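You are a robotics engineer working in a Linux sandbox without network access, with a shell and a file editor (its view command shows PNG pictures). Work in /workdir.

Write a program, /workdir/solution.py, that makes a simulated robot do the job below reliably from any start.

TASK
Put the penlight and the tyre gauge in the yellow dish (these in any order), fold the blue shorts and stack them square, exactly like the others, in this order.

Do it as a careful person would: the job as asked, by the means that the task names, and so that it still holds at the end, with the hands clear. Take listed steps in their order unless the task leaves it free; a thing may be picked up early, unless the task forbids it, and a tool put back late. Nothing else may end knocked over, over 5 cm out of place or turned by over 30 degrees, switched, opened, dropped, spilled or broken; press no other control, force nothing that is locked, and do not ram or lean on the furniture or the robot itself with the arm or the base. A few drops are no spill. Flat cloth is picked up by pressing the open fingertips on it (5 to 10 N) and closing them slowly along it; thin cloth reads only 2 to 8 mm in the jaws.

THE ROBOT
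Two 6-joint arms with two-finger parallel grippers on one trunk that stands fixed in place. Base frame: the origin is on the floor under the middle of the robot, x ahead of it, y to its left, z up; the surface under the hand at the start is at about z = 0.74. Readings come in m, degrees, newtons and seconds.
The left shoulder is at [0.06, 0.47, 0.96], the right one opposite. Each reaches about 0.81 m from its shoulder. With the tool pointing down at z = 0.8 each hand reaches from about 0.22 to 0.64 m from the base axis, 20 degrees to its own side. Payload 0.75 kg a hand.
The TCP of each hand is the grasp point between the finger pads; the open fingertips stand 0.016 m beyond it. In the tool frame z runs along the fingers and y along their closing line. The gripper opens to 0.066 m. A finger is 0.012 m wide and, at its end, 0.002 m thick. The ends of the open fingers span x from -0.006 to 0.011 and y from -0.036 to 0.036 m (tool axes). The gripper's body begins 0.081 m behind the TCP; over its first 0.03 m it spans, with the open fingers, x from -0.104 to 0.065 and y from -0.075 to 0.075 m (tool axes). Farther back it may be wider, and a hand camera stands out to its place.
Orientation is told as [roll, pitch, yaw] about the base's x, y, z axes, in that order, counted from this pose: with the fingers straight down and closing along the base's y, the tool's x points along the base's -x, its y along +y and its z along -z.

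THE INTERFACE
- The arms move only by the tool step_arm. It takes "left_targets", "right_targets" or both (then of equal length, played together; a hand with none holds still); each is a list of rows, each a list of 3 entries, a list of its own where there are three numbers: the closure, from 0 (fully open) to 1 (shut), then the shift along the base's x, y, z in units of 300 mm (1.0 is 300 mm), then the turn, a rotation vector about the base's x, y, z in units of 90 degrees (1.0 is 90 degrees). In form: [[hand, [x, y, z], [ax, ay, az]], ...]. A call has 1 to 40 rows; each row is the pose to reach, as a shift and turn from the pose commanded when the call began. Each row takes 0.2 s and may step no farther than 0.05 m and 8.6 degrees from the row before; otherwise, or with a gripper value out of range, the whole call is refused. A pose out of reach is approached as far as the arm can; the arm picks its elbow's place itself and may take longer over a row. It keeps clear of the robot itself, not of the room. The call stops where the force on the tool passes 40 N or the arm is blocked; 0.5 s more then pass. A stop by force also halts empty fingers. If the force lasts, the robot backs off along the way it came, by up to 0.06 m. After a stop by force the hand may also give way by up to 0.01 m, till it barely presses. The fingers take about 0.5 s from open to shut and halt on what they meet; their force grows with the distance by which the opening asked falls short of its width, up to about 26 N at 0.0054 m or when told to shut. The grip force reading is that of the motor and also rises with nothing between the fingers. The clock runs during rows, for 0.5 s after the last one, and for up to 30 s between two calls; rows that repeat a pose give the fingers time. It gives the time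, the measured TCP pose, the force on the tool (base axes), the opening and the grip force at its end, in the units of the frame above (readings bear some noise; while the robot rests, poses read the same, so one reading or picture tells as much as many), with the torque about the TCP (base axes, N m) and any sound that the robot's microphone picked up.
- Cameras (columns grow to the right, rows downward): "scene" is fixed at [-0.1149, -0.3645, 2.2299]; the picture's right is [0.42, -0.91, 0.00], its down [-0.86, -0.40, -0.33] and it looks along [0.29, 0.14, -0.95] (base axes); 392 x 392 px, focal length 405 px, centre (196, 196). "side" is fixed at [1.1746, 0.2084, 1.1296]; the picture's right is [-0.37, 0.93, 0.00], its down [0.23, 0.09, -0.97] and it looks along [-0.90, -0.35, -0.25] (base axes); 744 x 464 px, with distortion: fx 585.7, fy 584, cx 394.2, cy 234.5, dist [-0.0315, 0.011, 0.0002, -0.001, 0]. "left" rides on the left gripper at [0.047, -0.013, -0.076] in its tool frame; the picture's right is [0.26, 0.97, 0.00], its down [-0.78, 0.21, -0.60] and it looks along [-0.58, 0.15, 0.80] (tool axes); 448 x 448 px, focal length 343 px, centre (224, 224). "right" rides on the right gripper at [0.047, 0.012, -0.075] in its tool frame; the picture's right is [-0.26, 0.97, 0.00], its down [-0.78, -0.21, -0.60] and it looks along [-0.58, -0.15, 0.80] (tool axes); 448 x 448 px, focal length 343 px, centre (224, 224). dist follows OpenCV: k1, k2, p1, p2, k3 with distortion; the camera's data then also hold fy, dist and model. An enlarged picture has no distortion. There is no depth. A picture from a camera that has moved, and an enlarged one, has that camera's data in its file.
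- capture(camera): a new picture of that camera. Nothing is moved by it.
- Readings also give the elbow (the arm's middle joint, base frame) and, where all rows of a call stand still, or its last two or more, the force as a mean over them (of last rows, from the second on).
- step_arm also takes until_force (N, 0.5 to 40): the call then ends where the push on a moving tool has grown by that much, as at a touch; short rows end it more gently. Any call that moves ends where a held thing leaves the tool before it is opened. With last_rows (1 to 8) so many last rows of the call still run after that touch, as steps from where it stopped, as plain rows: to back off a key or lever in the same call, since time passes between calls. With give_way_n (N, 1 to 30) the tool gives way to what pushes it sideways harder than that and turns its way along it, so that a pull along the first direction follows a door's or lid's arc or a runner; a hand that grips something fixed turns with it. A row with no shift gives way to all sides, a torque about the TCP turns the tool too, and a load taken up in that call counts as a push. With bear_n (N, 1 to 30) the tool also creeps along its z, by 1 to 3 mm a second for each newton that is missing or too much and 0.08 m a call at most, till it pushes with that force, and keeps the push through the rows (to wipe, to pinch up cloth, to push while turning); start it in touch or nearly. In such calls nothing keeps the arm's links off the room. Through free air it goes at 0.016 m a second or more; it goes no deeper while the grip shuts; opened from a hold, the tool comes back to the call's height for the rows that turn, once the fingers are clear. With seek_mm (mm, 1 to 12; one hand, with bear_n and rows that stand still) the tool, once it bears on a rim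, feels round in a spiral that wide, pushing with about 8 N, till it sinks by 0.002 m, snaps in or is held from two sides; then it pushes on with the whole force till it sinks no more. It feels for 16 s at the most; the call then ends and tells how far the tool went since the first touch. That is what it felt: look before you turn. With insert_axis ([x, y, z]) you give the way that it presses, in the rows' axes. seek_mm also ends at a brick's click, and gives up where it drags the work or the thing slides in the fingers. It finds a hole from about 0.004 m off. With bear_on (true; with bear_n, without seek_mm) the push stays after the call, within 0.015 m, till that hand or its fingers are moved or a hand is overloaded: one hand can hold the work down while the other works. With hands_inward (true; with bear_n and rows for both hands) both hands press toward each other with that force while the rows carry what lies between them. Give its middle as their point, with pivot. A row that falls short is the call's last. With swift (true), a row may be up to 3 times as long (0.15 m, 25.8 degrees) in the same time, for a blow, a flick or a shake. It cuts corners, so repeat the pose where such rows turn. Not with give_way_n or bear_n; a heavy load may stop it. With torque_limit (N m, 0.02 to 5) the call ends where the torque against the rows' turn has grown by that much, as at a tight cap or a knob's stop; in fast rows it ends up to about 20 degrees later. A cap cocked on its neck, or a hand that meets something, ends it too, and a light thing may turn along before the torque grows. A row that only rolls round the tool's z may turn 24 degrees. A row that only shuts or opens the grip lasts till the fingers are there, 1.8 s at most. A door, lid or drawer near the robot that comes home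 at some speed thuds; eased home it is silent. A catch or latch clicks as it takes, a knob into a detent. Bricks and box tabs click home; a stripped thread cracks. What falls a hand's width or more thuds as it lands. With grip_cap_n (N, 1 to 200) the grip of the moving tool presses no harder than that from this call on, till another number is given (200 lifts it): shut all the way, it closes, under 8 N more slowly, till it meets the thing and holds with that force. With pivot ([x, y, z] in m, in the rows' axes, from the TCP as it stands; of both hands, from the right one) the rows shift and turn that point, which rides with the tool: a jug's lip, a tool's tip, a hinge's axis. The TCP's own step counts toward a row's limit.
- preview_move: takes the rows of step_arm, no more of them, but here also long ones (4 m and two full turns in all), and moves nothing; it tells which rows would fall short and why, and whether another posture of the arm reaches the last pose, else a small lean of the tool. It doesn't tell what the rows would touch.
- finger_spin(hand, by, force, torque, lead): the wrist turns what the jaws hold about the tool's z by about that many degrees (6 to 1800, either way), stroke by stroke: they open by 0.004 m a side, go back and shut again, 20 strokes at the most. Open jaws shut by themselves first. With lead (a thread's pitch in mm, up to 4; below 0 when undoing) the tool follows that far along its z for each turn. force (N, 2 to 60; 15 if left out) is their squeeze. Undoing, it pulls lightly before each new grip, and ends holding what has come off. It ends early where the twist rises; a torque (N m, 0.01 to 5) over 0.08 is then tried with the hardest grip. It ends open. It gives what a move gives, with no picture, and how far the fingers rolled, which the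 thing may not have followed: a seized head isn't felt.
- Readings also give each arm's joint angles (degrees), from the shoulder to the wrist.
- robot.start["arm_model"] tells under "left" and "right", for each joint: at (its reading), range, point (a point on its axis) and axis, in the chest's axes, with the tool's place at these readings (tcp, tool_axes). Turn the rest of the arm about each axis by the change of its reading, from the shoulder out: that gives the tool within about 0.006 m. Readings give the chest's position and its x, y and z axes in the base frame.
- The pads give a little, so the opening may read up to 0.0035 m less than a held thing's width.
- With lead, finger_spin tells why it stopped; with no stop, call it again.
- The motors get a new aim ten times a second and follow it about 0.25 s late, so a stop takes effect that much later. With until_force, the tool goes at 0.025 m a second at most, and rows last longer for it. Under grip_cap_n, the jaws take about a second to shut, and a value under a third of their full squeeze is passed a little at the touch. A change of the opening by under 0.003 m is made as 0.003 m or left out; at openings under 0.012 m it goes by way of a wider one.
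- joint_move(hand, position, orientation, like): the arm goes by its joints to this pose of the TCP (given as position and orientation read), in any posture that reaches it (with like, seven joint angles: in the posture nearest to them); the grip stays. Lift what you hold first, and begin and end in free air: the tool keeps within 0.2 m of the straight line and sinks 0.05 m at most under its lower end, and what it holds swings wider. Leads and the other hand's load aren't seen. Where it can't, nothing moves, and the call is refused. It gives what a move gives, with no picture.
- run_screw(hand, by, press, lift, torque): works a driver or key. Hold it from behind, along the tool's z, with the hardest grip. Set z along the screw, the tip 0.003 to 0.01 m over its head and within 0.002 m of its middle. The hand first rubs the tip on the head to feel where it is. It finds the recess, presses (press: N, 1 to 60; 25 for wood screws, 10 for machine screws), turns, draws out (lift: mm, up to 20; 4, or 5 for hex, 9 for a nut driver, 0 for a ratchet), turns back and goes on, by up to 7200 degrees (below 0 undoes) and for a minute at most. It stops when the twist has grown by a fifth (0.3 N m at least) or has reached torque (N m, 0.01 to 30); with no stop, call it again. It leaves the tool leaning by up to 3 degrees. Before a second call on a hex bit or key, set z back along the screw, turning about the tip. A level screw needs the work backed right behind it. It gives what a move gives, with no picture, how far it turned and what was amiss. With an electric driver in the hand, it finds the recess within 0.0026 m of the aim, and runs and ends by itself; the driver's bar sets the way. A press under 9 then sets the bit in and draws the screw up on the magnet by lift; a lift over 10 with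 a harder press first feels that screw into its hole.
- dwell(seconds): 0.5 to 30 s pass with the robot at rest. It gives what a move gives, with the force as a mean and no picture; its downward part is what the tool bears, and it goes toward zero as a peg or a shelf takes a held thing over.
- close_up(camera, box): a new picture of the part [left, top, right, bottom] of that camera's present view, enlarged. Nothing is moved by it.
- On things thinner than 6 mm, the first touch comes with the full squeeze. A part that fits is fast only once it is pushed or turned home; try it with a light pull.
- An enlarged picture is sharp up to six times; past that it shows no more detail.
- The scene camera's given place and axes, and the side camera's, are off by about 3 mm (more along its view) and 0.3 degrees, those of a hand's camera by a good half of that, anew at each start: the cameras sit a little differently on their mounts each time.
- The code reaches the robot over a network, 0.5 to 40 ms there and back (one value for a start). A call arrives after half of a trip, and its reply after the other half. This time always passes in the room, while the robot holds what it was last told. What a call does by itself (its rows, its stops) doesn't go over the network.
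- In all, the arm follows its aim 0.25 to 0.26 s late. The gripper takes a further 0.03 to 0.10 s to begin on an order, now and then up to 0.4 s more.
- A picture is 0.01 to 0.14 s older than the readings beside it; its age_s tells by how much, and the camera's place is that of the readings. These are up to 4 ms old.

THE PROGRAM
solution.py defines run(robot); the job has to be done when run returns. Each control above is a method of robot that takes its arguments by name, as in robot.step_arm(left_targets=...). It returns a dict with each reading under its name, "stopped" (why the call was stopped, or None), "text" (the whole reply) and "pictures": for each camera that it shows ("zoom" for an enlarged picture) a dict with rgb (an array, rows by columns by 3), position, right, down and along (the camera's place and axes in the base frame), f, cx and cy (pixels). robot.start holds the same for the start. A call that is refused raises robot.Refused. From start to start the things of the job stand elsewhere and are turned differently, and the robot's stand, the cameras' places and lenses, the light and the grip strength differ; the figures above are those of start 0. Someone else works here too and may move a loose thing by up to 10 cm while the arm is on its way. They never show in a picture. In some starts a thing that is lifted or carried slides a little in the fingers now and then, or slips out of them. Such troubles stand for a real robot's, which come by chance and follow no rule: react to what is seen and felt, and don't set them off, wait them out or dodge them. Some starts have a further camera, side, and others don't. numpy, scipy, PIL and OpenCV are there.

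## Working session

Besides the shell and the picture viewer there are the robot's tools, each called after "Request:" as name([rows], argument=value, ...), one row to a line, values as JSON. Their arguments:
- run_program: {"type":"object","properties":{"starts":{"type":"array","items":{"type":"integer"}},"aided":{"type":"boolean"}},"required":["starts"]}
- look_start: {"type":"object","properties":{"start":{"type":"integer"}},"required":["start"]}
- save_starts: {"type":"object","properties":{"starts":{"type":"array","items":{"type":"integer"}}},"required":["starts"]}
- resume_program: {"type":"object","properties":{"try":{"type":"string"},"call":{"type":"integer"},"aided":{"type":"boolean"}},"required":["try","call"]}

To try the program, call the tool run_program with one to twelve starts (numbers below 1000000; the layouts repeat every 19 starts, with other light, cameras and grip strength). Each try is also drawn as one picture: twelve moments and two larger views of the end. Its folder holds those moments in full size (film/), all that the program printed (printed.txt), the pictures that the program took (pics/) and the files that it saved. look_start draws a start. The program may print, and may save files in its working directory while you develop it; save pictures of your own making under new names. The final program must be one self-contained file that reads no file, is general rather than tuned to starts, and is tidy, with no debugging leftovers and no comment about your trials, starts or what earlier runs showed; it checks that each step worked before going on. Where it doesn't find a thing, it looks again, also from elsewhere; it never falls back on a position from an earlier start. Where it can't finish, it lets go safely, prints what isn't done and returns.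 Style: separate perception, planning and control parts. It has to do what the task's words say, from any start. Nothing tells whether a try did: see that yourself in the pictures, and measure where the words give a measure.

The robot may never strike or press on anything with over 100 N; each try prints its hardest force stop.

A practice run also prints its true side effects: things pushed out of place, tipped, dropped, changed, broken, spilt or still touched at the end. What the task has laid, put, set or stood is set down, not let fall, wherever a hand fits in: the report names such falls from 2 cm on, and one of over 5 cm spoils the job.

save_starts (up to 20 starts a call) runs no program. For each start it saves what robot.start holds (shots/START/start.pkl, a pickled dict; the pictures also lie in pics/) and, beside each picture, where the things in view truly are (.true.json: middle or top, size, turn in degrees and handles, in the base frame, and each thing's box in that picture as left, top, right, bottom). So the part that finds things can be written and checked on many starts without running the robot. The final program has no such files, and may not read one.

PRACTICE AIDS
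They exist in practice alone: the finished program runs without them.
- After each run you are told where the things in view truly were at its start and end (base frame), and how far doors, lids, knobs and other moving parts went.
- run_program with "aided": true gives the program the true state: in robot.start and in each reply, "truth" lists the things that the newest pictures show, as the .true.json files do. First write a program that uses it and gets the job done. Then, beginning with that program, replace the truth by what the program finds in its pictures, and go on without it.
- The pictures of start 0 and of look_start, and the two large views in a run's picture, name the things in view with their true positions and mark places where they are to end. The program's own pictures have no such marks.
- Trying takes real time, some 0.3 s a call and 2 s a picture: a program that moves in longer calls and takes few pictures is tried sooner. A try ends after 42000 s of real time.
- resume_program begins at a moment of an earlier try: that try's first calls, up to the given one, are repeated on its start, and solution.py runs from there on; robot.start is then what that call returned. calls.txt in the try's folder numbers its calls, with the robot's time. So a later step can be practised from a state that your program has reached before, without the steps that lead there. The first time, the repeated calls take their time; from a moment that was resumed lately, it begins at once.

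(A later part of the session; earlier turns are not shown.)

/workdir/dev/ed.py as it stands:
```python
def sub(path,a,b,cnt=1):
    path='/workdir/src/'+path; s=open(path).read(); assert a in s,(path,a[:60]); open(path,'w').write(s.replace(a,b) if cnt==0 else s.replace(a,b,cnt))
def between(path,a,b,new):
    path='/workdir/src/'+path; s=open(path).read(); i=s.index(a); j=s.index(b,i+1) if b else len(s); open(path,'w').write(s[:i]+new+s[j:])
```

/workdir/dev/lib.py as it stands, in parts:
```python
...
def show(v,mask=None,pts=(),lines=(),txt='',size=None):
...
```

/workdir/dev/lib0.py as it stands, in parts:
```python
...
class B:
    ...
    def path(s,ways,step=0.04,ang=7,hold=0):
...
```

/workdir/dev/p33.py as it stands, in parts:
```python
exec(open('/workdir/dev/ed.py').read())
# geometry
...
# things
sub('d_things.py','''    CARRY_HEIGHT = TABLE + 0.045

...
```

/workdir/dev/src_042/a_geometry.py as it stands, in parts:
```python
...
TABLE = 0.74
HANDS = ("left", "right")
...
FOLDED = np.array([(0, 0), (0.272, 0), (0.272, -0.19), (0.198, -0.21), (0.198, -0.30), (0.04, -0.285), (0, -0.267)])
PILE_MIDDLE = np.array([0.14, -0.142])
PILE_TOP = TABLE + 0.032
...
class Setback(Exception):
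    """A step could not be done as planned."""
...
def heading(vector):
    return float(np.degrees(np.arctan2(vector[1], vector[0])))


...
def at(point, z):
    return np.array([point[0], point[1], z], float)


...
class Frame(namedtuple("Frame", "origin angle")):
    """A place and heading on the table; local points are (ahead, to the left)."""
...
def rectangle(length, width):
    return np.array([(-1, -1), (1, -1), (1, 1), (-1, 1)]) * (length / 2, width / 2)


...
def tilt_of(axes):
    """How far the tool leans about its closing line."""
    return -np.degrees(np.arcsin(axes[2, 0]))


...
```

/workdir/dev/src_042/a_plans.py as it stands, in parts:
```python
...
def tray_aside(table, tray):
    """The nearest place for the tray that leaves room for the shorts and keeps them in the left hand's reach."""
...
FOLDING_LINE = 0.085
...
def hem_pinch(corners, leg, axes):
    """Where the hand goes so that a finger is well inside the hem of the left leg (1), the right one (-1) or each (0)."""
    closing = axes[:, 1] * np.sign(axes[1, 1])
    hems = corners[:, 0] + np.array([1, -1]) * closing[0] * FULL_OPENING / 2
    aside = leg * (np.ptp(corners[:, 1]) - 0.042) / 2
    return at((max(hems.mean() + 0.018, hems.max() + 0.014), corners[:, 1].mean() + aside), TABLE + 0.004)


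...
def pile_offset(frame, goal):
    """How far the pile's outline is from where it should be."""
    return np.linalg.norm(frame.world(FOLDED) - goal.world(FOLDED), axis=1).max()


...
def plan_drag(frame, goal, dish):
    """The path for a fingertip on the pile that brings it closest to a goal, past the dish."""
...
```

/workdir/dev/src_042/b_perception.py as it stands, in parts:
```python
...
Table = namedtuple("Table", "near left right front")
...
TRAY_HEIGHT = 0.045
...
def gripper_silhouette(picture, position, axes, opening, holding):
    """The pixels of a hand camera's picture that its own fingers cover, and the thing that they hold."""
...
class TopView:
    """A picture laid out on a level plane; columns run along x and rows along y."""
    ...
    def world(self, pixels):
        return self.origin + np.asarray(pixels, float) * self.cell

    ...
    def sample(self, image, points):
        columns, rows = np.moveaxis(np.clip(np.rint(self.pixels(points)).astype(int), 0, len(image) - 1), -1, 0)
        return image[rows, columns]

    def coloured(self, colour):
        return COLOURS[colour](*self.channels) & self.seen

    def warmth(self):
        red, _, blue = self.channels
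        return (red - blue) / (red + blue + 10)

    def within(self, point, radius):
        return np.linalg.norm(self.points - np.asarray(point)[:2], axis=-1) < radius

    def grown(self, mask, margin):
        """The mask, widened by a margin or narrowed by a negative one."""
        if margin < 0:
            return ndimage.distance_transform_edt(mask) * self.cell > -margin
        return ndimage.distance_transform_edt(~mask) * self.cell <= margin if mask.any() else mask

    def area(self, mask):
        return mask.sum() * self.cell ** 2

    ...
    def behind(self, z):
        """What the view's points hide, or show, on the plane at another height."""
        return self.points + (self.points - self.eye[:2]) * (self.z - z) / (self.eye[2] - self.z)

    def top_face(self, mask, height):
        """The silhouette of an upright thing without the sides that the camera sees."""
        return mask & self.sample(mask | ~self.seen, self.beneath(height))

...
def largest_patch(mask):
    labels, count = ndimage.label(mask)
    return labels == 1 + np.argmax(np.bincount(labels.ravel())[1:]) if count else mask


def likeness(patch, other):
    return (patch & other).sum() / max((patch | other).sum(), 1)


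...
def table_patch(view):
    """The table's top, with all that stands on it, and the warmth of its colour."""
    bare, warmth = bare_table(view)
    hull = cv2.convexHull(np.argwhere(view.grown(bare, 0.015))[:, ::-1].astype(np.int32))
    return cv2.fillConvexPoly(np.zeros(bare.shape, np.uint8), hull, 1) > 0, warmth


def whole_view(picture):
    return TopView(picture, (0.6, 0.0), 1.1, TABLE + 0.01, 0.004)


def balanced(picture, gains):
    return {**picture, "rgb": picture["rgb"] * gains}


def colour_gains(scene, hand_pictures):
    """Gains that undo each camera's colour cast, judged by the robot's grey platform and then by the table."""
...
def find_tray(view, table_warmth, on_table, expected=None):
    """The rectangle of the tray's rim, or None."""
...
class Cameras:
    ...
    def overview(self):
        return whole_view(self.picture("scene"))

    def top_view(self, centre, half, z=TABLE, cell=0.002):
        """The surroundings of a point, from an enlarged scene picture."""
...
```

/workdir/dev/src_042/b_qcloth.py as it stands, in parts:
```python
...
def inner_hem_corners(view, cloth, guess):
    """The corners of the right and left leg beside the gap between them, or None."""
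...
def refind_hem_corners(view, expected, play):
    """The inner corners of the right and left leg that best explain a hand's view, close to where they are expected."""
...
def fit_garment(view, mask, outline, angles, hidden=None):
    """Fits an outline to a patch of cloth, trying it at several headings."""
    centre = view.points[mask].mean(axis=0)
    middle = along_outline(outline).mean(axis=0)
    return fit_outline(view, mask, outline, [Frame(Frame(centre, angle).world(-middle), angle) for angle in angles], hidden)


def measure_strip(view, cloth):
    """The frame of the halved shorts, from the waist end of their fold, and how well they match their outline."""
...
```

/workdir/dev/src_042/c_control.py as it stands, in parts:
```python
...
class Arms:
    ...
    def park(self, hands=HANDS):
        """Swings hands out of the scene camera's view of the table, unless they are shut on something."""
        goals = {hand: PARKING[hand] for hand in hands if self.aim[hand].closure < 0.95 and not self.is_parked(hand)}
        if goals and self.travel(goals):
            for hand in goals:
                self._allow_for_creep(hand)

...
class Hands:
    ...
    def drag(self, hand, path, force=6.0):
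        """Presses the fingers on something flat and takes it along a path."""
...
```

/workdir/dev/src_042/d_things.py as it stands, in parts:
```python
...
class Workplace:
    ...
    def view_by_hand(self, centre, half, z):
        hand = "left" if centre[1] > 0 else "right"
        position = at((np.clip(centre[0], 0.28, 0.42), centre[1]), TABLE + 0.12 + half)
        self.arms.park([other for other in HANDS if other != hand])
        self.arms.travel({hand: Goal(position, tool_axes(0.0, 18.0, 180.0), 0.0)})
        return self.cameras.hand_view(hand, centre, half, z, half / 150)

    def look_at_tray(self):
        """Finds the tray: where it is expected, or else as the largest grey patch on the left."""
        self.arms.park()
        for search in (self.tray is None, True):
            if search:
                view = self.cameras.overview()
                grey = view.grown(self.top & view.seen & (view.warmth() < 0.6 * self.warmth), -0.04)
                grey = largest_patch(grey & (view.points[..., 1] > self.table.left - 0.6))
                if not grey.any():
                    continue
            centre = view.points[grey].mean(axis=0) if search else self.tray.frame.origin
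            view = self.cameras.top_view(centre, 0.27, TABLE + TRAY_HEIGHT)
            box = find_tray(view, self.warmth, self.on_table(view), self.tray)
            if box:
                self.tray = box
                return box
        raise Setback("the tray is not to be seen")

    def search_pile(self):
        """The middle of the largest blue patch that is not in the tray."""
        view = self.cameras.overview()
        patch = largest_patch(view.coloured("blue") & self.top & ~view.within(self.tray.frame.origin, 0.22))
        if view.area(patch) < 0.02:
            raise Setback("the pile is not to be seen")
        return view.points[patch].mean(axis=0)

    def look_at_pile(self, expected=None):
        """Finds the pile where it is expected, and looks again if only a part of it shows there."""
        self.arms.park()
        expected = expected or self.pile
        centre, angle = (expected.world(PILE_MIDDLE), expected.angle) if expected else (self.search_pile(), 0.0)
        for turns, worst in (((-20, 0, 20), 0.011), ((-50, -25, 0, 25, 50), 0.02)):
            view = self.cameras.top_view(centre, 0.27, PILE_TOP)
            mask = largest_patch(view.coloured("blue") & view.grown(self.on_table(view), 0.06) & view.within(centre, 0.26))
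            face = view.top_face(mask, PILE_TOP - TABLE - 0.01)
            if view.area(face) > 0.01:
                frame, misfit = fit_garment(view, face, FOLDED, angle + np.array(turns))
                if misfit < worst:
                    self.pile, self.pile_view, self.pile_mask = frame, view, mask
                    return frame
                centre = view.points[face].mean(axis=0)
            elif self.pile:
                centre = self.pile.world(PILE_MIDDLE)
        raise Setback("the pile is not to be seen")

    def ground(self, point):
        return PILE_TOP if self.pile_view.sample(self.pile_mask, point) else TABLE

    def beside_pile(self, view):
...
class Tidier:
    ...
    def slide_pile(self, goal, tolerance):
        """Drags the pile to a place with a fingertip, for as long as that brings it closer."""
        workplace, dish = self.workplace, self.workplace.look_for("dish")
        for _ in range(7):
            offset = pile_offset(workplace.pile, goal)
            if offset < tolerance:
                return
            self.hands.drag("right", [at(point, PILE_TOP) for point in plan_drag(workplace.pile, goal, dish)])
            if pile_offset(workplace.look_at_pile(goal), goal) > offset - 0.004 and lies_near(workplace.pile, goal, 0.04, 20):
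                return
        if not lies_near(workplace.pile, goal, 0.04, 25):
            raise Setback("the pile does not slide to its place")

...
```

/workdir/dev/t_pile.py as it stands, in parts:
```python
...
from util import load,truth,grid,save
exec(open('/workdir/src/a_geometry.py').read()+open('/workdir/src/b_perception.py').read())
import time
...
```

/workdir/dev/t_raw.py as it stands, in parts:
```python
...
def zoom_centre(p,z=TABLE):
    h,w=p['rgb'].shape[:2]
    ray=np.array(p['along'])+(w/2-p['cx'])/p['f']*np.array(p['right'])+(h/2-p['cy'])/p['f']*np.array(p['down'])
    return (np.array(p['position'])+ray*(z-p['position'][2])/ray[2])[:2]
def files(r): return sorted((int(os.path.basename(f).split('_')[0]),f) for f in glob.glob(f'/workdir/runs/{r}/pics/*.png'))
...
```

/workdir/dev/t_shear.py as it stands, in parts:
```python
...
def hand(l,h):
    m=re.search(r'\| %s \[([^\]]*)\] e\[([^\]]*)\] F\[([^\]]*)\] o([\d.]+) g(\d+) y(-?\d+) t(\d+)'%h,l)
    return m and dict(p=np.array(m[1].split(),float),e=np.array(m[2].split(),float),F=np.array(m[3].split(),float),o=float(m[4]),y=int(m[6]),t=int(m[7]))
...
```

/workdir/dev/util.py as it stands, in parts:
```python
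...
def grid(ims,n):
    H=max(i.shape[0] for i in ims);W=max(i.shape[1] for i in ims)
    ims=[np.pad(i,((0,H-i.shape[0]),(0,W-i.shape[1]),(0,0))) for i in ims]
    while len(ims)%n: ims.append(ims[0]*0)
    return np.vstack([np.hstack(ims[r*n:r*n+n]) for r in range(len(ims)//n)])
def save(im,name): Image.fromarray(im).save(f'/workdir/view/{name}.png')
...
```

```bash
cd /workdir; grep -n -A8 "^def hinge_of\|^def rolled_about_tips\|^def tool_axes" src/a_geometry.py; grep -n -A22 "^def pinch_options" src/a_geometry.py; cat > dev/t_h42.py <<'E'
src=open('/workdir/dev/t_raw.py').read().split("if __name__")[0]; exec(src)
ims=[]; S=240
for d in sorted(glob.glob(f'/workdir/runs/{sys.argv[1]}')):
    r=os.path.basename(d); F=files(r)
    sc=pic([f for n,f in F if 'scene' in f and n>0][0]); hp={h:pic(d+f'/pics/000_{h}.png') for h in HANDS}; G=colour_gains(sc,hp)
    cam=lambda p:np.array([p['right'],p['down'],p['along']]).T
    C0=np.array([[-0.26,0.97,0],[-0.78,-0.21,-0.6],[-0.58,-0.15,0.8]]).T; u,_,vt=np.linalg.svd(C0); C0=u@vt
    ex=None; line=''
    for n,f in F:
        if 'zoom' in f:
            if line:
                v=TopView(balanced(pic(f),G['scene']),zoom_centre(pic(f)),0.33,TABLE+0.01,0.002); cl=largest_patch(v.coloured('blue')&(v.points[...,1]>-0.3))
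                print(line,' strip',round(measure_strip(v,cl)[1],4)); line=''
            lastzoom=f; ex=None
        if 'right' in f and n>200:
            p=balanced(pic(f),G['right']); A=cam(p)@C0.T; tcp=np.array(p['position'])-A@(0.047,0.012,-0.075)
            z=pic(lastzoom); c=zoom_centre(z)
            if abs(c[1]-0.085)>0.012 or abs(tcp[1]-0.05)>0.1: continue
            if ex is None:
                v=TopView(balanced(z,G['scene']),c,0.33,TABLE+0.005); cl=largest_patch(v.coloured('blue'))
                ex=inner_hem_corners(v,cl,Frame(np.array([c[0]-0.15,FOLDING_LINE]),180.0)); play=0.06
                if ex is None: continue
                line=f'{r[-3:]}#{n}'
            cov=gripper_silhouette(p,tcp,A,0.066,False)
            got=refind_hem_corners(TopView(p,ex.mean(0),0.12,TABLE+0.005,0.001,cov),ex,play); play=0.035
            cl_=A[:,1]*np.sign(A[1,1])
            line+=f" | ({got[0,0]*1000:.0f},{got[1,0]*1000:.0f} y{got[0,1]*1000:.0f},{got[1,1]*1000:.0f}) roll{np.degrees(np.arcsin(cl_[2])):.0f} hd{heading(cl_):.0f} t{tilt_of(A):.0f}"
            v=TopView(p,ex.mean(0)+(0.01,0),0.0625,TABLE+0.005,0.0005); hp_=hem_pinch(got,0,A)
            if r[-3:] in sys.argv[2:]: ims.append(show(v,size=S,pts=got,lines=[[hp_-0.033*cl_,hp_+0.033*cl_]],txt=f'{r[-3:]}#{n}'))
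            ex=got
if ims: save(grid(ims,6),'a')
E
python3 dev/t_h42.py '042_start*' 317 316 322; python3 dev/t_h42.py '041_start*'
```

```text
105:def tool_axes(yaw, tilt=0.0, towards=0.0):
106-    """Tool turned by yaw, whose fingers then lean by tilt towards a heading. Takes arrays."""
107-    yaw, tilt, towards = np.radians(np.broadcast_arrays(yaw, tilt, towards))
108-    zero = np.zeros_like(yaw, float)
109-    lean = Rotation.from_rotvec(np.stack([tilt * np.sin(towards), -tilt * np.cos(towards), zero], -1))
110-    turn = Rotation.from_rotvec(np.stack([zero, zero, yaw], -1))
111-    return (lean * turn).as_matrix() @ DOWN
112-
113-
--
125:def hinge_of(axes):
126-    """The level direction across the closing line."""
127-    hinge = np.cross(axes[..., 1], UP)
128-    return hinge / np.linalg.norm(hinge, axis=-1, keepdims=True)
129-
130-
131:def rolled_about_tips(position, axes, angle):
132-    """The tool's pose after one fingertip has been raised and the other lowered."""
133-    rolled = Rotation.from_rotvec(np.radians(angle) * hinge_of(axes)).as_matrix() @ axes
134-    return position + FINGERTIP * (axes - rolled)[..., 2], rolled
135-
136-
137-def angle_between(axes, other):
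138-    trace = np.sum(axes * other, axis=(-1, -2))
139-    return np.degrees(np.arccos(np.clip((trace - 1) / 2, -1, 1)))
232:def pinch_options(hand, point, line, freedom, later_turn=0.0, tilt=0.0, flips=(0.0, 180.0)):
233-    """Orientations with level fingertips on a point, closing within freedom of a line if they can, with their costs."""
234-    turns, flips, tilts = (grid.ravel() for grid in np.meshgrid(
235-        np.arange(-freedom - 20, freedom + 21, 5.0), flips, np.arange(-48, 49, 4.0)))
236-    yaws = line - 90 + turns + flips
237-    axes = tool_axes(yaws, tilts, yaws)
238-    tcp = np.asarray(point) - FINGERTIP * axes[..., 2]
239-    slack = np.min([posture(hand, tcp + rise * UP, axes).slack for rise in (-0.035, 0.07)], axis=0)
240-    cost = np.abs(turns) + 0.5 * np.abs(tilts - tilt) + 0.05 * np.abs(wrapped(yaws - bearing(hand, point)))
241-    rolled = [posture(hand, *rolled_about_tips(tcp - 0.02 * UP, axes, angle)).slack for angle in (-6, 6)]
242-    cost += 1.5 * np.clip(8 - slack, 0, None) + np.clip(2 - np.min(rolled, axis=0), 0, None)
243-    room = body_corners(tcp, axes)[..., 0].min(axis=-1) - PLATFORM_EDGE
244-    cost += 600 * np.clip(0.008 - room, 0, None) + 100 * (room < 0) + 80 * (np.abs(turns) > freedom)
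245-    usable = (slack > 1) & (lowest_body_height(tcp, axes) > point[2] + 0.012)
246-    usable &= np.abs(posture(hand, tcp, axes).roll - later_turn) < 165
247-    return axes[usable], cost[usable]
248-
249-
250-def path_options(hand, points, way=None):
251-    """Orientations in which the fingertips can follow a path, with their costs; to push, they point the way."""
252-    leans = LEANS[LEANS[:, 0] <= 55]
253-    axes = tool_axes(np.mean([bearing(hand, point) for point in points]), leans[:, 0], leans[:, 1])
254-    tools = [point - FINGERTIP * axes[..., 2] for point in points]
315#343 | (305,308 y28,50) roll-4 hd96 t8  strip 0.0058
316#276 | (286,276 y74,88) roll-3 hd93 t20  strip 0.0043
316#426 | (286,279 y65,80) roll-4 hd93 t16  strip 0.0043
317#533 | (360,362 y20,41) roll-2 hd96 t19 | (364,356 y27,27) roll-3 hd89 t15 | (368,356 y26,26) roll-2 hd98 t11  strip 0.0066
317#719 | (361,362 y18,34) roll-1 hd98 t15 | (367,366 y26,32) roll-3 hd89 t11  strip 0.0095
317#892 | (367,368 y31,47) roll-2 hd92 t27 | (376,363 y45,45) roll-3 hd88 t23 | (378,365 y52,52) roll-0 hd103 t19  strip 0.0059
318#248 | (279,280 y59,72) roll-2 hd94 t11  strip 0.0038
319#293 | (308,299 y55,75) roll-2 hd92 t11  strip 0.0039
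319#535 | (319,315 y55,69) roll-2 hd90 t16  strip 0.0044
320#271 | (281,285 y41,56) roll-2 hd92 t7  strip 0.0032
321#240 | (290,284 y49,59) roll-2 hd94 t3  strip 0.0038
322#306 | (285,290 y35,50) roll-3 hd89 t3  strip 0.0041
322#450 | (287,286 y64,81) roll-2 hd91 t19  strip 0.0048
322#677 | (291,298 y33,56) roll-3 hd91 t1 | (293,289 y45,45) roll-2 hd83 t1  strip 0.0039
323#257 | (305,300 y36,54) roll-2 hd94 t11  strip 0.0034
324#268 | (283,279 y50,65) roll-3 hd94 t11  strip 0.0048
325#279 | (357,355 y41,57) roll-2 hd94 t23  strip 0.0045
326#259 | (294,291 y55,69) roll-2 hd96 t11 | (298,277 y58,58) roll-3 hd93 t12 | (294,276 y58,58) roll-3 hd105 t7  strip 0.0041
234#273 | (294,292 y50,69) roll-2 hd92 t15  strip 0.0033
304#250 | (290,288 y64,81) roll-1 hd97 t24 | (283,292 y68,68) roll-5 hd93 t19  strip 0.0033
305#277 | (294,293 y53,74) roll-1 hd92 t10  strip 0.003
306#266 | (377,372 y67,88) roll-2 hd104 t31  strip 0.0141
306#407 | (378,361 y34,61) roll-2 hd95 t23 | (368,357 y32,32) roll-5 hd105 t19  strip 0.0043
307#287 | (296,288 y50,72) roll-1 hd98 t11 | (296,289 y48,48) roll-4 hd97 t11  strip 0.0178
307#421 | (294,287 y38,67) roll-1 hd96 t7 | (294,285 y46,46) roll-3 hd96 t3  strip 0.0046
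308#261 | (300,308 y18,36) roll-2 hd88 t3  strip 0.0054
308#439 | (305,304 y43,68) roll-1 hd92 t20 | (305,300 y53,53) roll-5 hd91 t11  strip 0.0052
309#287 | (297,285 y67,91) roll-2 hd92 t20 | (296,289 y74,74) roll-3 hd101 t19  strip 0.0172
309#508 | (300,296 y42,73) roll-1 hd94 t8 | (303,293 y47,47) roll-3 hd94 t12  strip 0.0075
309#662 | (310,315 y31,54) roll-2 hd92 t3 | (312,299 y42,42) roll-3 hd86 t8  strip 0.0224
309#785 | (298,298 y62,91) roll-2 hd92 t20 | (300,290 y71,71) roll-3 hd95 t24  strip 0.0173
309#1026 | (298,300 y52,76) roll-2 hd94 t12 | (302,296 y66,66) roll-4 hd88 t20  strip 0.0082
310#258 | (294,294 y44,67) roll-2 hd94 t7 | (298,293 y49,49) roll-3 hd90 t12  strip 0.0057
311#248 | (301,291 y66,88) roll-1 hd96 t19 | (297,290 y66,66) roll-3 hd101 t19  strip 0.0158
311#408 | (299,299 y55,85) roll-2 hd91 t20 | (301,294 y60,60) roll-5 hd91 t19  strip 0.0053
312#264 | (366,359 y35,57) roll-1 hd96 t27 | (368,360 y43,43) roll-6 hd97 t19  strip 0.0041
313#278 | (303,295 y47,70) roll-2 hd96 t11 | (301,292 y51,51) roll-3 hd98 t11  strip 0.0026
313#559 | (299,301 y48,69) roll-3 hd94 t10  strip 0.0037
314#246 | (292,292 y50,69) roll-2 hd94 t11  strip 0.0031
```

View /workdir/view/a.png

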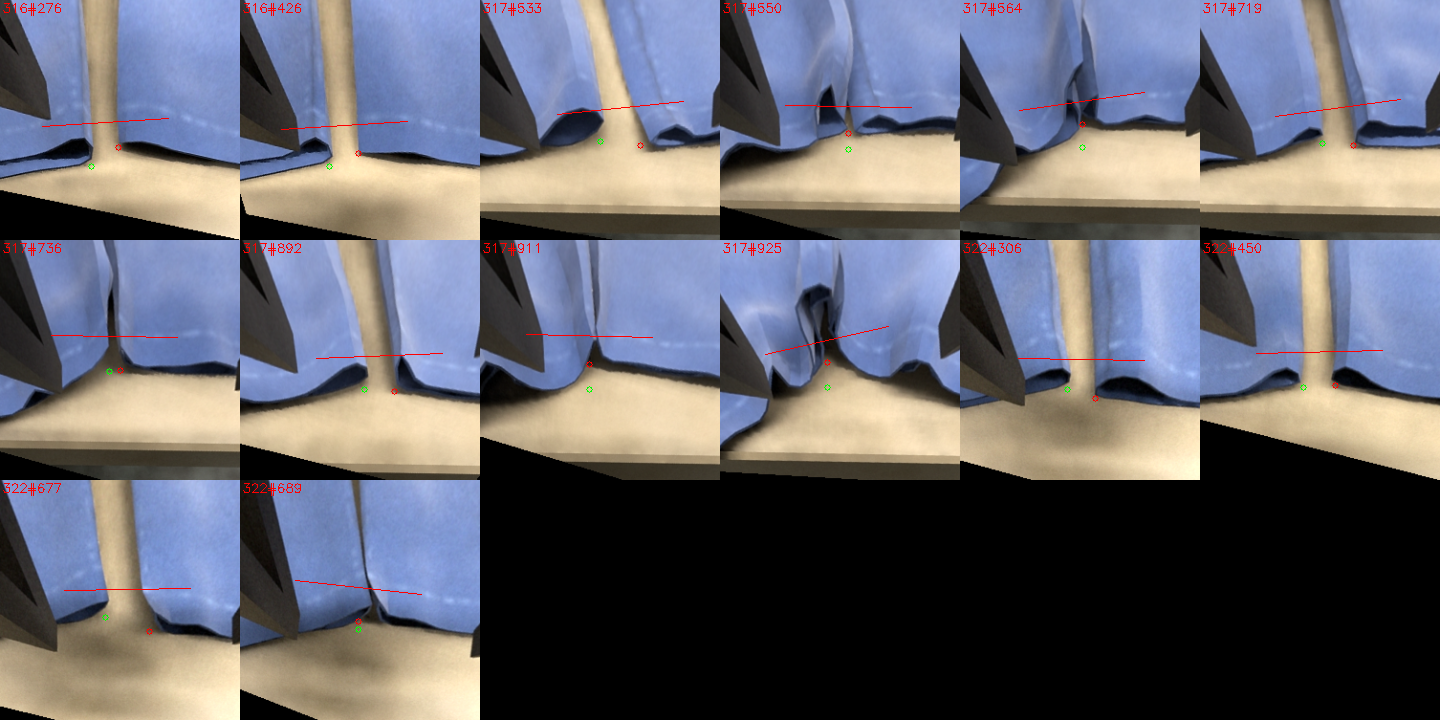

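```bash
cd /workdir; sed -n 324,352p runs/041_start309/log.txt | cut -c1-220; cat dev/dbg.py | head -70
```

```text
#251 [345.3 rt1485] refind_hems<take_hems | r [0.274 0.064 0.802] e[  0 -10 -11] F[ 2  6 -2] o0.0661 g0 y3 t20
#252 capture right
   = refind_hem_corners [[0.296, 0.067], [0.285, 0.09]]
#253 [346.2 rt1492] hover<hover_at_hems | r [0.301 0.064 0.802] e[ -4 -14 -17] F[ 0 -2 -2] o0.0661 g0 y11 t20
#254 [347.8 rt1503] press<close_gap | r [0.306 0.082 0.763] e[ 0 -6 13] F[-2 -5  6] o0.0661 g0 y11 t21
#255 [348.5 rt1508] _bear<press | r [0.307 0.084 0.763] e[ 1 -4 19] F[-4 -8 12] o0.0661 g0 y11 t21
#256 [350.2 rt1520] _roll_level<press | r [0.306 0.082 0.764] e[ 3 -3 20] F[-3 -8 12] o0.0655 g0 y11 t21
#257 [351.9 rt1533] _roll_level<press | r [0.301 0.08  0.763] e[ 1 -2 19] F[-1  0  8] o0.0659 g0 y11 t21
#258 [353.7 rt1545] _roll_level<press | r [0.3   0.079 0.763] e[-2 -2 19] F[-1  0  6] o0.0661 g0 y11 t21
#259 [354.4 rt1549] _bear<press | r [0.302 0.08  0.763] e[ 0 -1 26] F[-4 -5 15] o0.0661 g0 y11 t21
#260 [355.7 rt1557] close_gap<take_hems | r [0.303 0.081 0.763] e[ 1  1 26] F[-2 -3 13] o0.0493 g1 y11 t22
#261 [357.0 rt1567] close_gap<take_hems | r [0.299 0.069 0.763] e[ -2  -8 -10] F[2 8 1] o0.0491 g1 y11 t20
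#262 [358.2 rt1577] close_gap<take_hems | r [0.301 0.073 0.786] e[ -4 -12 -23] F[ 0  0 -1] o0.0522 g0 y12 t19
#263 [358.9 rt1582] refind_hems<take_hems | r [0.272 0.069 0.795] e[ -1  -9 -18] F[ 1  8 -3] o0.0661 g0 y11 t19
#264 capture right
   = refind_hem_corners [[0.297, 0.083], [0.29, 0.083]]
#265 [360.7 rt1595] press<pinch | r [0.305 0.085 0.763] e[-1 -4 13] F[-1  2  5] o0.0661 g0 y11 t21
#266 [361.4 rt1602] _bear<press | r [0.306 0.086 0.763] e[ 0 -3 21] F[-1 -1 10] o0.0661 g0 y11 t21
#267 [363.9 rt1627] shut<pinch | r [0.309 0.088 0.763] e[ 2 -1 21] F[1 2 9] o0.0038 g27 y11 t22
#268 [365.3 rt1640] pinch<take_hems | r [0.305 0.075 0.783] e[ -3 -13 -20] F[ 1  3 -2] o0.0038 g27 y12 t20
STAGE line 
#269 [369.4 rt1675] halve<fold | l [0.51  0.248 1.093] e[ 10  -7 -17] F[ 0  1 -5] o0.0034 g33 y81 t2 | r [ 0.498 -0.125  1.113] e[-2  0  3] F[-6 -4 -5] o0.0034 g25 y101 t23
#270 [370.2 rt1679] stretch<stretch | l [0.509 0.26  1.098] e[  8  -7 -11] F[ 8 -4  3] o0.0034 g33 y81 t3 | r [ 0.504 -0.132  1.095] e[  4   5 -15] F[8 7 3] o0.0034 g26 y101 t21
#271 [370.9 rt1684] stretch<stretch | l [0.507 0.27  1.097] e[  6  -9 -12] F[ 8 -6  3] o0.0034 g33 y81 t3 | r [ 0.502 -0.142  1.097] e[  2   7 -14] F[7 7 3] o0.0034 g26 y101 t21
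#272 [371.6 rt1690] stretch<stretch | l [0.505 0.277 1.097] e[  5 -14 -12] F[ 8 -9  3] o0.0034 g33 y80 t2 | r [ 0.499 -0.148  1.097] e[ -1  13 -14] F[ 6 11  3] o0.0034 g26 y102 t21
#273 [372.4 rt1695] stretch<stretch | l [0.505 0.277 1.1  ] e[  5 -10 -10] F[-3 -3 -5] o0.0034 g33 y80 t3 | r [ 0.498 -0.148  1.097] e[ -1   9 -13] F[-1  5 -3] o0.0034 g25 y102 t21
   = span 0.45 0.425
#274 [375.3 rt1719] lay<halve | l [0.747 0.206 1.09 ] e[ 2 -6 -5] F[-6  0 -2] o0.0032 g33 y81 t62 | r [ 0.742 -0.206  1.094] e[-3  6 -1] F[-8 -2 -4] o0.0034 g26 y102 t62
#275 [380.4 rt1759] lay<halve | l [0.295 0.21  0.773] e[ 5 -3  3] F[ 3 -8 -1] o0.0032 g32 y81 t2 | r [ 0.29  -0.214  0.777] e[ 0 -2  7] F[3 9 0] o0.0034 g25 y101 t2

import time,pickle
np.set_printoptions(precision=3,suppress=True,linewidth=200)
LOG=open('log.txt','w',buffering=1); T0=time.time()
def log(*a): print(*a,file=LOG)
class Spy:
    "robot wrapper that keeps the truth"
    def __init__(s,r): s._r=r; s.start=r.start; s.Refused=r.Refused; s.truth={}; s.keep(r.start); s.n=0; s.last=None
    def keep(s,r):
        for t in sorted(r.get('truth') or [],key=lambda t:t.get('centre',[0,0,0])[2]): s.truth[t['name']]=t
    def __getattr__(s,n):
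        def f(**k):
            r=getattr(s._r,n)(**k); s.n+=1
            if n in('capture','close_up'):
                s.keep(r); t=next((t for t in r.get('truth') or [] if t['name']=='blue shorts'),None)
                log(f'#{s.n} {n} {k.get("camera")}',*(('cloth',np.array(t['own_corners']).round(3).tolist(),'neck',t['neck'],'open',t['lies_open'],'top',t['top_z']) if t and k.get('camera') in('scene',) and t['own_corners']!=s.last else ())); s.last=t['own_corners'] if t and k.get('camera')=='scene' else s.last
            return r
        return f
    def cloth(s):
        t=s.truth['blue shorts']; return (*np.array(t['own_corners']),np.array(t['neck']))
_play=Arms._play
def play(s,rows,options):
    import sys
    ok=_play(s,rows,options); f=sys._getframe(1); names=[]
    while f and len(names)<2:
        if f.f_code.co_name not in('<genexpr>','move','shift','carry','set_closure','play','pl','w','travel','settle'): names.append(f.f_code.co_name)
        f=f.f_back
    o=f"#{s.robot.n} [{s.readings['clock']:.1f} rt{time.time()-T0:.0f}] {'<'.join(names)}"
    for h in rows[0]: o+=f" | {h[0]} {s.position(h)} e{np.round((s.position(h)-rows[-1][h].position)*1000).astype(int)} F{np.round(s.force(h)).astype(int)} o{s.opening(h)} g{s.grip_force(h):.0f} y{yaw_of(s.axes(h)):.0f} t{np.degrees(np.arccos(min(1,-s.axes(h)[2,2]))):.0f}"
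    log(o)
    if not ok:
        for h in rows[0]: log('    joints',h,s.readings.get(h+'_joint angles') or s.readings.get(h+'_joint_angles'))
    for l in s.readings['text'].split('\n'):
        if not l.startswith(('clock','left_','right_','chest','left joints','right joints','stops so far')): log('    >>',l.replace('out of reach, approached as far as the arm can','OOR')[:130])
    return ok
Arms._play=play
def cover(p,P,r=0.04):
    v=TopView(p,P,r,P[2]); return v.coloured('blue')[np.linalg.norm(v.points-P[:2],axis=-1)<r].mean()

def _show(v):
    if isinstance(v,Box): return f'Box({_show(v.frame)} {v.length:.3f}x{v.width:.3f})'
    if isinstance(v,Frame): return f'F({np.asarray(v.origin)} {v.angle:.1f})'
    if isinstance(v,tuple): return '('+', '.join(map(_show,v))+')'
    if isinstance(v,float): return f'{v:.3f}'
    if isinstance(v,np.ndarray) and v.size>12: return 'arr'
    if isinstance(v,np.ndarray): return str(v.round(3).tolist())
    return str(v)
def spy_on(*names):
    for n in names:
        def w(*a,_f=globals()[n],_n=n,**k):
            v=_f(*a,**k); log('   =',_n,*[x for x in a if isinstance(x,str)],_show(v)); return v
        globals()[n]=w
spy_on('find_thing','refind_dish','find_tray')
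```

```bash
cd /workdir; python3 dev/t_raw.py 240 6 042_start316:290:325 042_start319:310:400 042_start322:320:360 042_start322:465:600
```

```text
(no output)
```

View /workdir/view/a.png

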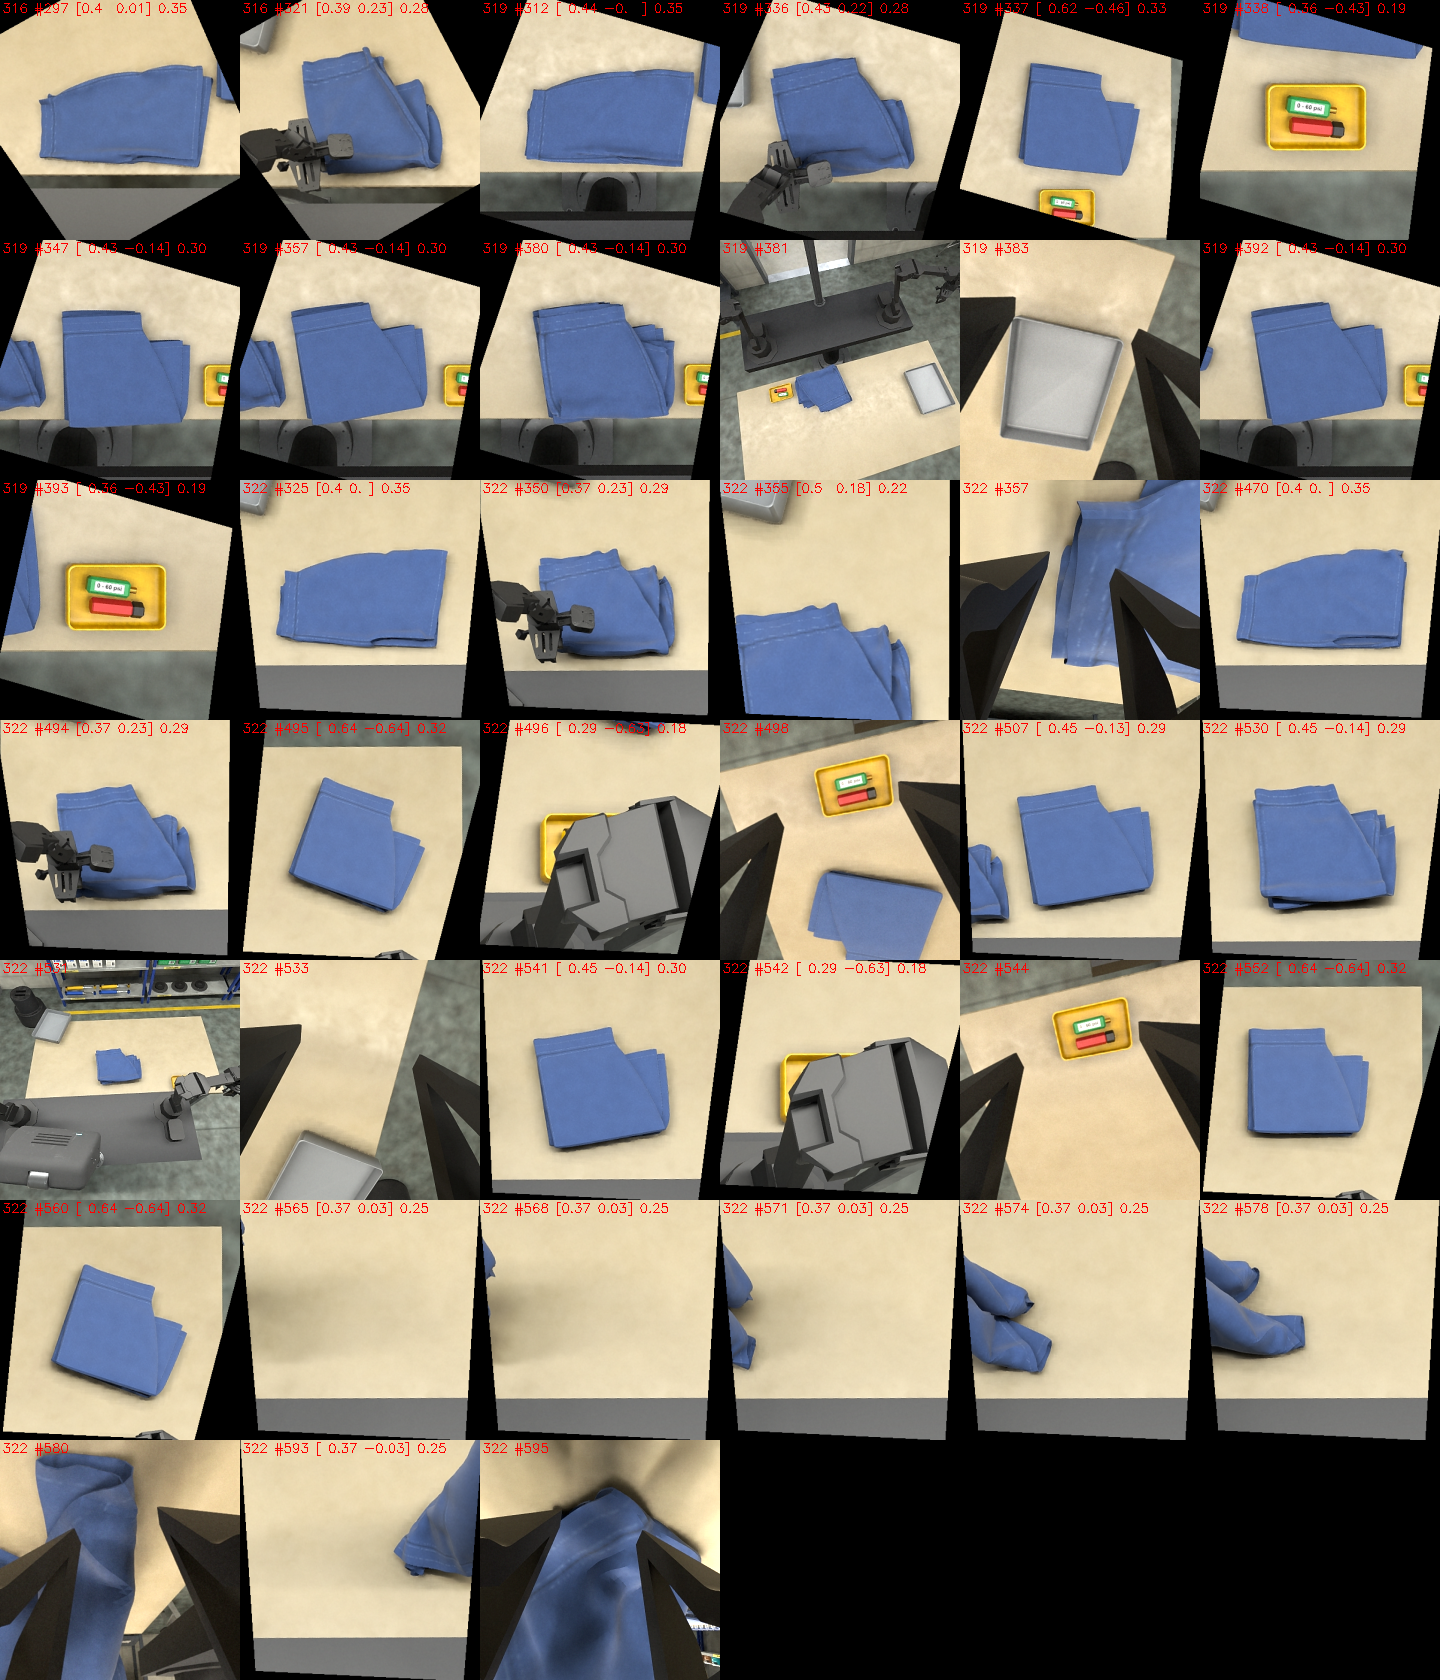

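```bash
cd /workdir; python3 - <<'E'
exec(open('/workdir/dev/ed.py').read())
between('d_things.py','    def look_at_tray(self):','    def search_pile(self):','''    def tray_views(self):
        """Views that may show the tray, with their table: where it is expected, at the largest grey patch, from a hand."""
        z = TABLE + TRAY_HEIGHT
        if self.tray:
            view = self.cameras.top_view(self.tray.frame.origin, 0.27, z)
            yield view, self.on_table(view)
        view = self.cameras.overview()
        grey = view.grown(self.top & view.seen & (view.warmth() < 0.6 * self.warmth), -0.04)
        grey = largest_patch(grey & (view.points[..., 1] > self.table.left - 0.6))
        if grey.any():
            view = self.cameras.top_view(view.points[grey].mean(axis=0), 0.27, z)
            yield view, self.on_table(view)
        if self.tray:
            view = self.view_by_hand(self.tray.frame.origin, 0.27, z)
            yield view, table_around(view, self.warmth)

    def look_at_tray(self):
        self.arms.park()
        for view, on_table in self.tray_views():
            box = find_tray(view, self.warmth, on_table, self.tray)
            if box:
                self.tray = box
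                return box
        raise Setback("the tray is not to be seen")

''')
between('d_things.py','    def look_at_pile(self, expected=None):','    def ground(self, point):','''    def look_at_pile(self, expected=None):
        """Finds the pile on its way from where it was to where it is expected, and looks again if only a part of it shows."""
        self.arms.park()
        expected = expected or self.pile
        centre, angle = (expected.world(PILE_MIDDLE), expected.angle) if expected else (self.search_pile(), 0.0)
        way = np.linspace(self.pile.world(PILE_MIDDLE) if self.pile else centre, centre, 10)
        for again, worst in enumerate((0.011, 0.011, 0.02)):
            view = self.cameras.top_view(centre, 0.27, PILE_TOP)
            blue = view.coloured("blue") & view.grown(self.on_table(view), 0.06) & view.within(centre, 0.26)
            mask = patch_along(view, blue, way)
            face = view.top_face(mask, PILE_TOP - TABLE - 0.01)
            if view.area(face) < 0.01:
                centre = way[0]
                continue
            frame, misfit = fit_garment(view, face, FOLDED, angle + np.array((-50, -25, 0, 25, 50) if again else (-20, 0, 20)))
            if misfit < worst:
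                self.pile, self.pile_view, self.pile_mask = frame, view, mask
                return frame
            centre = view.points[face].mean(axis=0)
        raise Setback("the pile is not to be seen")

''')
sub('b_perception.py','''def likeness(patch, other):''','''def patch_along(view, mask, points):
    """The largest patch of those that come close to one of the points."""
    close = np.any([view.within(point, 0.06) for point in points], axis=0)
    return largest_patch(ndimage.binary_propagation(mask & close, mask=mask))


def hull_of(mask):
    if not mask.any():
        return mask
    hull = cv2.convexHull(np.argwhere(mask)[:, ::-1].astype(np.int32))
    return cv2.fillConvexPoly(np.zeros(mask.shape, np.uint8), hull, 1) > 0


def likeness(patch, other):''')
sub('b_perception.py','''    hull = cv2.convexHull(np.argwhere(view.grown(bare, 0.015))[:, ::-1].astype(np.int32))
    return cv2.fillConvexPoly(np.zeros(bare.shape, np.uint8), hull, 1) > 0, warmth
''','''    return hull_of(view.grown(bare, 0.015)), warmth


def table_around(view, warmth):
    """What a hand's view shows of the table's top and of what stands on it, apart from glare."""
    bare = view.seen & (view.warmth() > 0.6 * warmth) & (view.channels[0] > 80)
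    return hull_of(view.grown(bare, -0.004)) & view.seen & (view.rgb.max(axis=-1) < 235)
''')
sub('d_things.py','''        for _ in range(7):
            offset = pile_offset(workplace.pile, goal)
            if offset < tolerance:
                return
            self.hands.drag("right", [at(point, PILE_TOP) for point in plan_drag(workplace.pile, goal, dish)])''','''        for again in range(7):
            offset = pile_offset(workplace.pile, goal)
            if offset < tolerance:
                return
            self.hands.drag("right", [at(point, PILE_TOP) for point in plan_drag(workplace.pile, goal, dish)], 6.0 + again)''')
E
sed -n 50,85p src/d_things.py
cat > dev/t_th.py <<'E'
src=open('/workdir/dev/t_raw.py').read().split("if __name__")[0]; exec(src)
ims=[]; S=240
for d in sorted(glob.glob('/workdir/runs/04[012]_start*')):
    r=os.path.basename(d); F=files(r)
    sc=pic([f for n,f in F if 'scene' in f and n>0][0]); hp={h:pic(d+f'/pics/000_{h}.png') for h in HANDS}; G=colour_gains(sc,hp)
    sv=whole_view(balanced(sc,G['scene'])); top,w=table_patch(sv); ont=lambda v:sv.sample(top,v.behind(sv.z)); z=TABLE+TRAY_HEIGHT
    Z=[(n,f) for n,f in F if 'zoom' in f]; p=balanced(pic(Z[0][1]),G['scene']); v=TopView(p,zoom_centre(p,z),0.33,z); t0=find_tray(v,w,ont(v))
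    xs,ys=sv.points[top].T; near=np.percentile(xs,0.2)+0.005; tb=Table(near,np.percentile(ys,99.8),np.percentile(ys,0.2),max(near+0.025,0.26))
    ex=t0._replace(frame=tray_aside(tb,t0)); k=0
    for n,f in F:
        if 'scene' in f: lastscene=f
        if 'left' in f and n>100:
            p=balanced(pic(f),G['left'])
            if p['position'][2]<TABLE+0.3 or k>1: continue
            k+=1
            v=TopView(balanced(pic(lastscene),G['scene']),ex.frame.origin,0.27,z); a=find_tray(v,w,ont(v),ex)
            cam=np.array([p['right'],p['down'],p['along']]).T; C0=np.array([[0.26,0.97,0],[-0.78,0.21,-0.6],[-0.58,0.15,0.8]]).T; u,_,vt=np.linalg.svd(C0); A=cam@(u@vt).T
            cov=gripper_silhouette(p,np.array(p['position'])-A@(0.047,-0.013,-0.076),A,0.066,False)
            v=TopView(p,ex.frame.origin,0.27,z,0.27/150,cov); m=table_around(v,w); b=find_tray(v,w,m,ex)
            print(r,n,ex.frame.origin,a and (a.frame.origin-ex.frame.origin,round(a.frame.angle-ex.frame.angle)),b and (b.frame.origin-(a or ex).frame.origin,round(b.frame.angle-(a or ex).frame.angle)))
            ims.append(show(v,m,lines=[x.frame.world(rectangle(x.length,x.width)) for x in (a or ex,b) if x],txt=f'{r[-3:]}#{n}',size=S))
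save(grid(ims,5),'a')
E
python3 dev/t_th.py
```

```text
    def view_by_hand(self, centre, half, z):
        hand = "left" if centre[1] > 0 else "right"
        position = at((np.clip(centre[0], 0.28, 0.42), centre[1]), TABLE + 0.12 + half)
        self.arms.park([other for other in HANDS if other != hand])
        self.arms.travel({hand: Goal(position, tool_axes(0.0, 18.0, 180.0), 0.0)})
        return self.cameras.hand_view(hand, centre, half, z, half / 150)

    def tray_views(self):
        """Views that may show the tray, with their table: where it is expected, at the largest grey patch, from a hand."""
        z = TABLE + TRAY_HEIGHT
        if self.tray:
            view = self.cameras.top_view(self.tray.frame.origin, 0.27, z)
            yield view, self.on_table(view)
        view = self.cameras.overview()
        grey = view.grown(self.top & view.seen & (view.warmth() < 0.6 * self.warmth), -0.04)
        grey = largest_patch(grey & (view.points[..., 1] > self.table.left - 0.6))
        if grey.any():
            view = self.cameras.top_view(view.points[grey].mean(axis=0), 0.27, z)
            yield view, self.on_table(view)
        if self.tray:
            view = self.view_by_hand(self.tray.frame.origin, 0.27, z)
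            yield view, table_around(view, self.warmth)

    def look_at_tray(self):
        self.arms.park()
        for view, on_table in self.tray_views():
            box = find_tray(view, self.warmth, on_table, self.tray)
            if box:
                self.tray = box
                return box
        raise Setback("the tray is not to be seen")

    def search_pile(self):
        """The middle of the largest blue patch that is not in the tray."""
        view = self.cameras.overview()
041_start234 166 [0.753 0.412] (array([-0.001, -0.   ]), -2) (array([-0.002, -0.011]), 0)
041_start234 172 [0.753 0.412] (array([-0.001, -0.   ]), -2) (array([-0.011,  0.013]), 30)
041_start307 178 [0.756 0.431] (array([-0.006, -0.003]), -3) (array([-0.056,  0.015]), 58)
042_start315 157 [0.77  0.414] (array([ 0.01 , -0.006]), -3) (array([0.03 , 0.075]), -1)
042_start318 146 [0.775 0.406] (array([ 0.011, -0.001]), -4) (array([-0.012, -0.007]), 4)
042_start318 152 [0.775 0.406] (array([ 0.011, -0.001]), -4) None
042_start319 383 [0.616 0.539] (array([-0.001,  0.015]), 1) (array([-0.008,  0.012]), -1)
042_start322 533 [0.761 0.383] (array([0.079, 0.006]), -11) (array([ 0.016, -0.013]), 2)
042_start325 168 [0.669 0.548] (array([0.008, 0.009]), 7) (array([-0.008, -0.03 ]), -5)
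042_start325 432 [0.669 0.548] (array([0.027, 0.017]), 6) (array([-0.039, -0.011]), -6)
```

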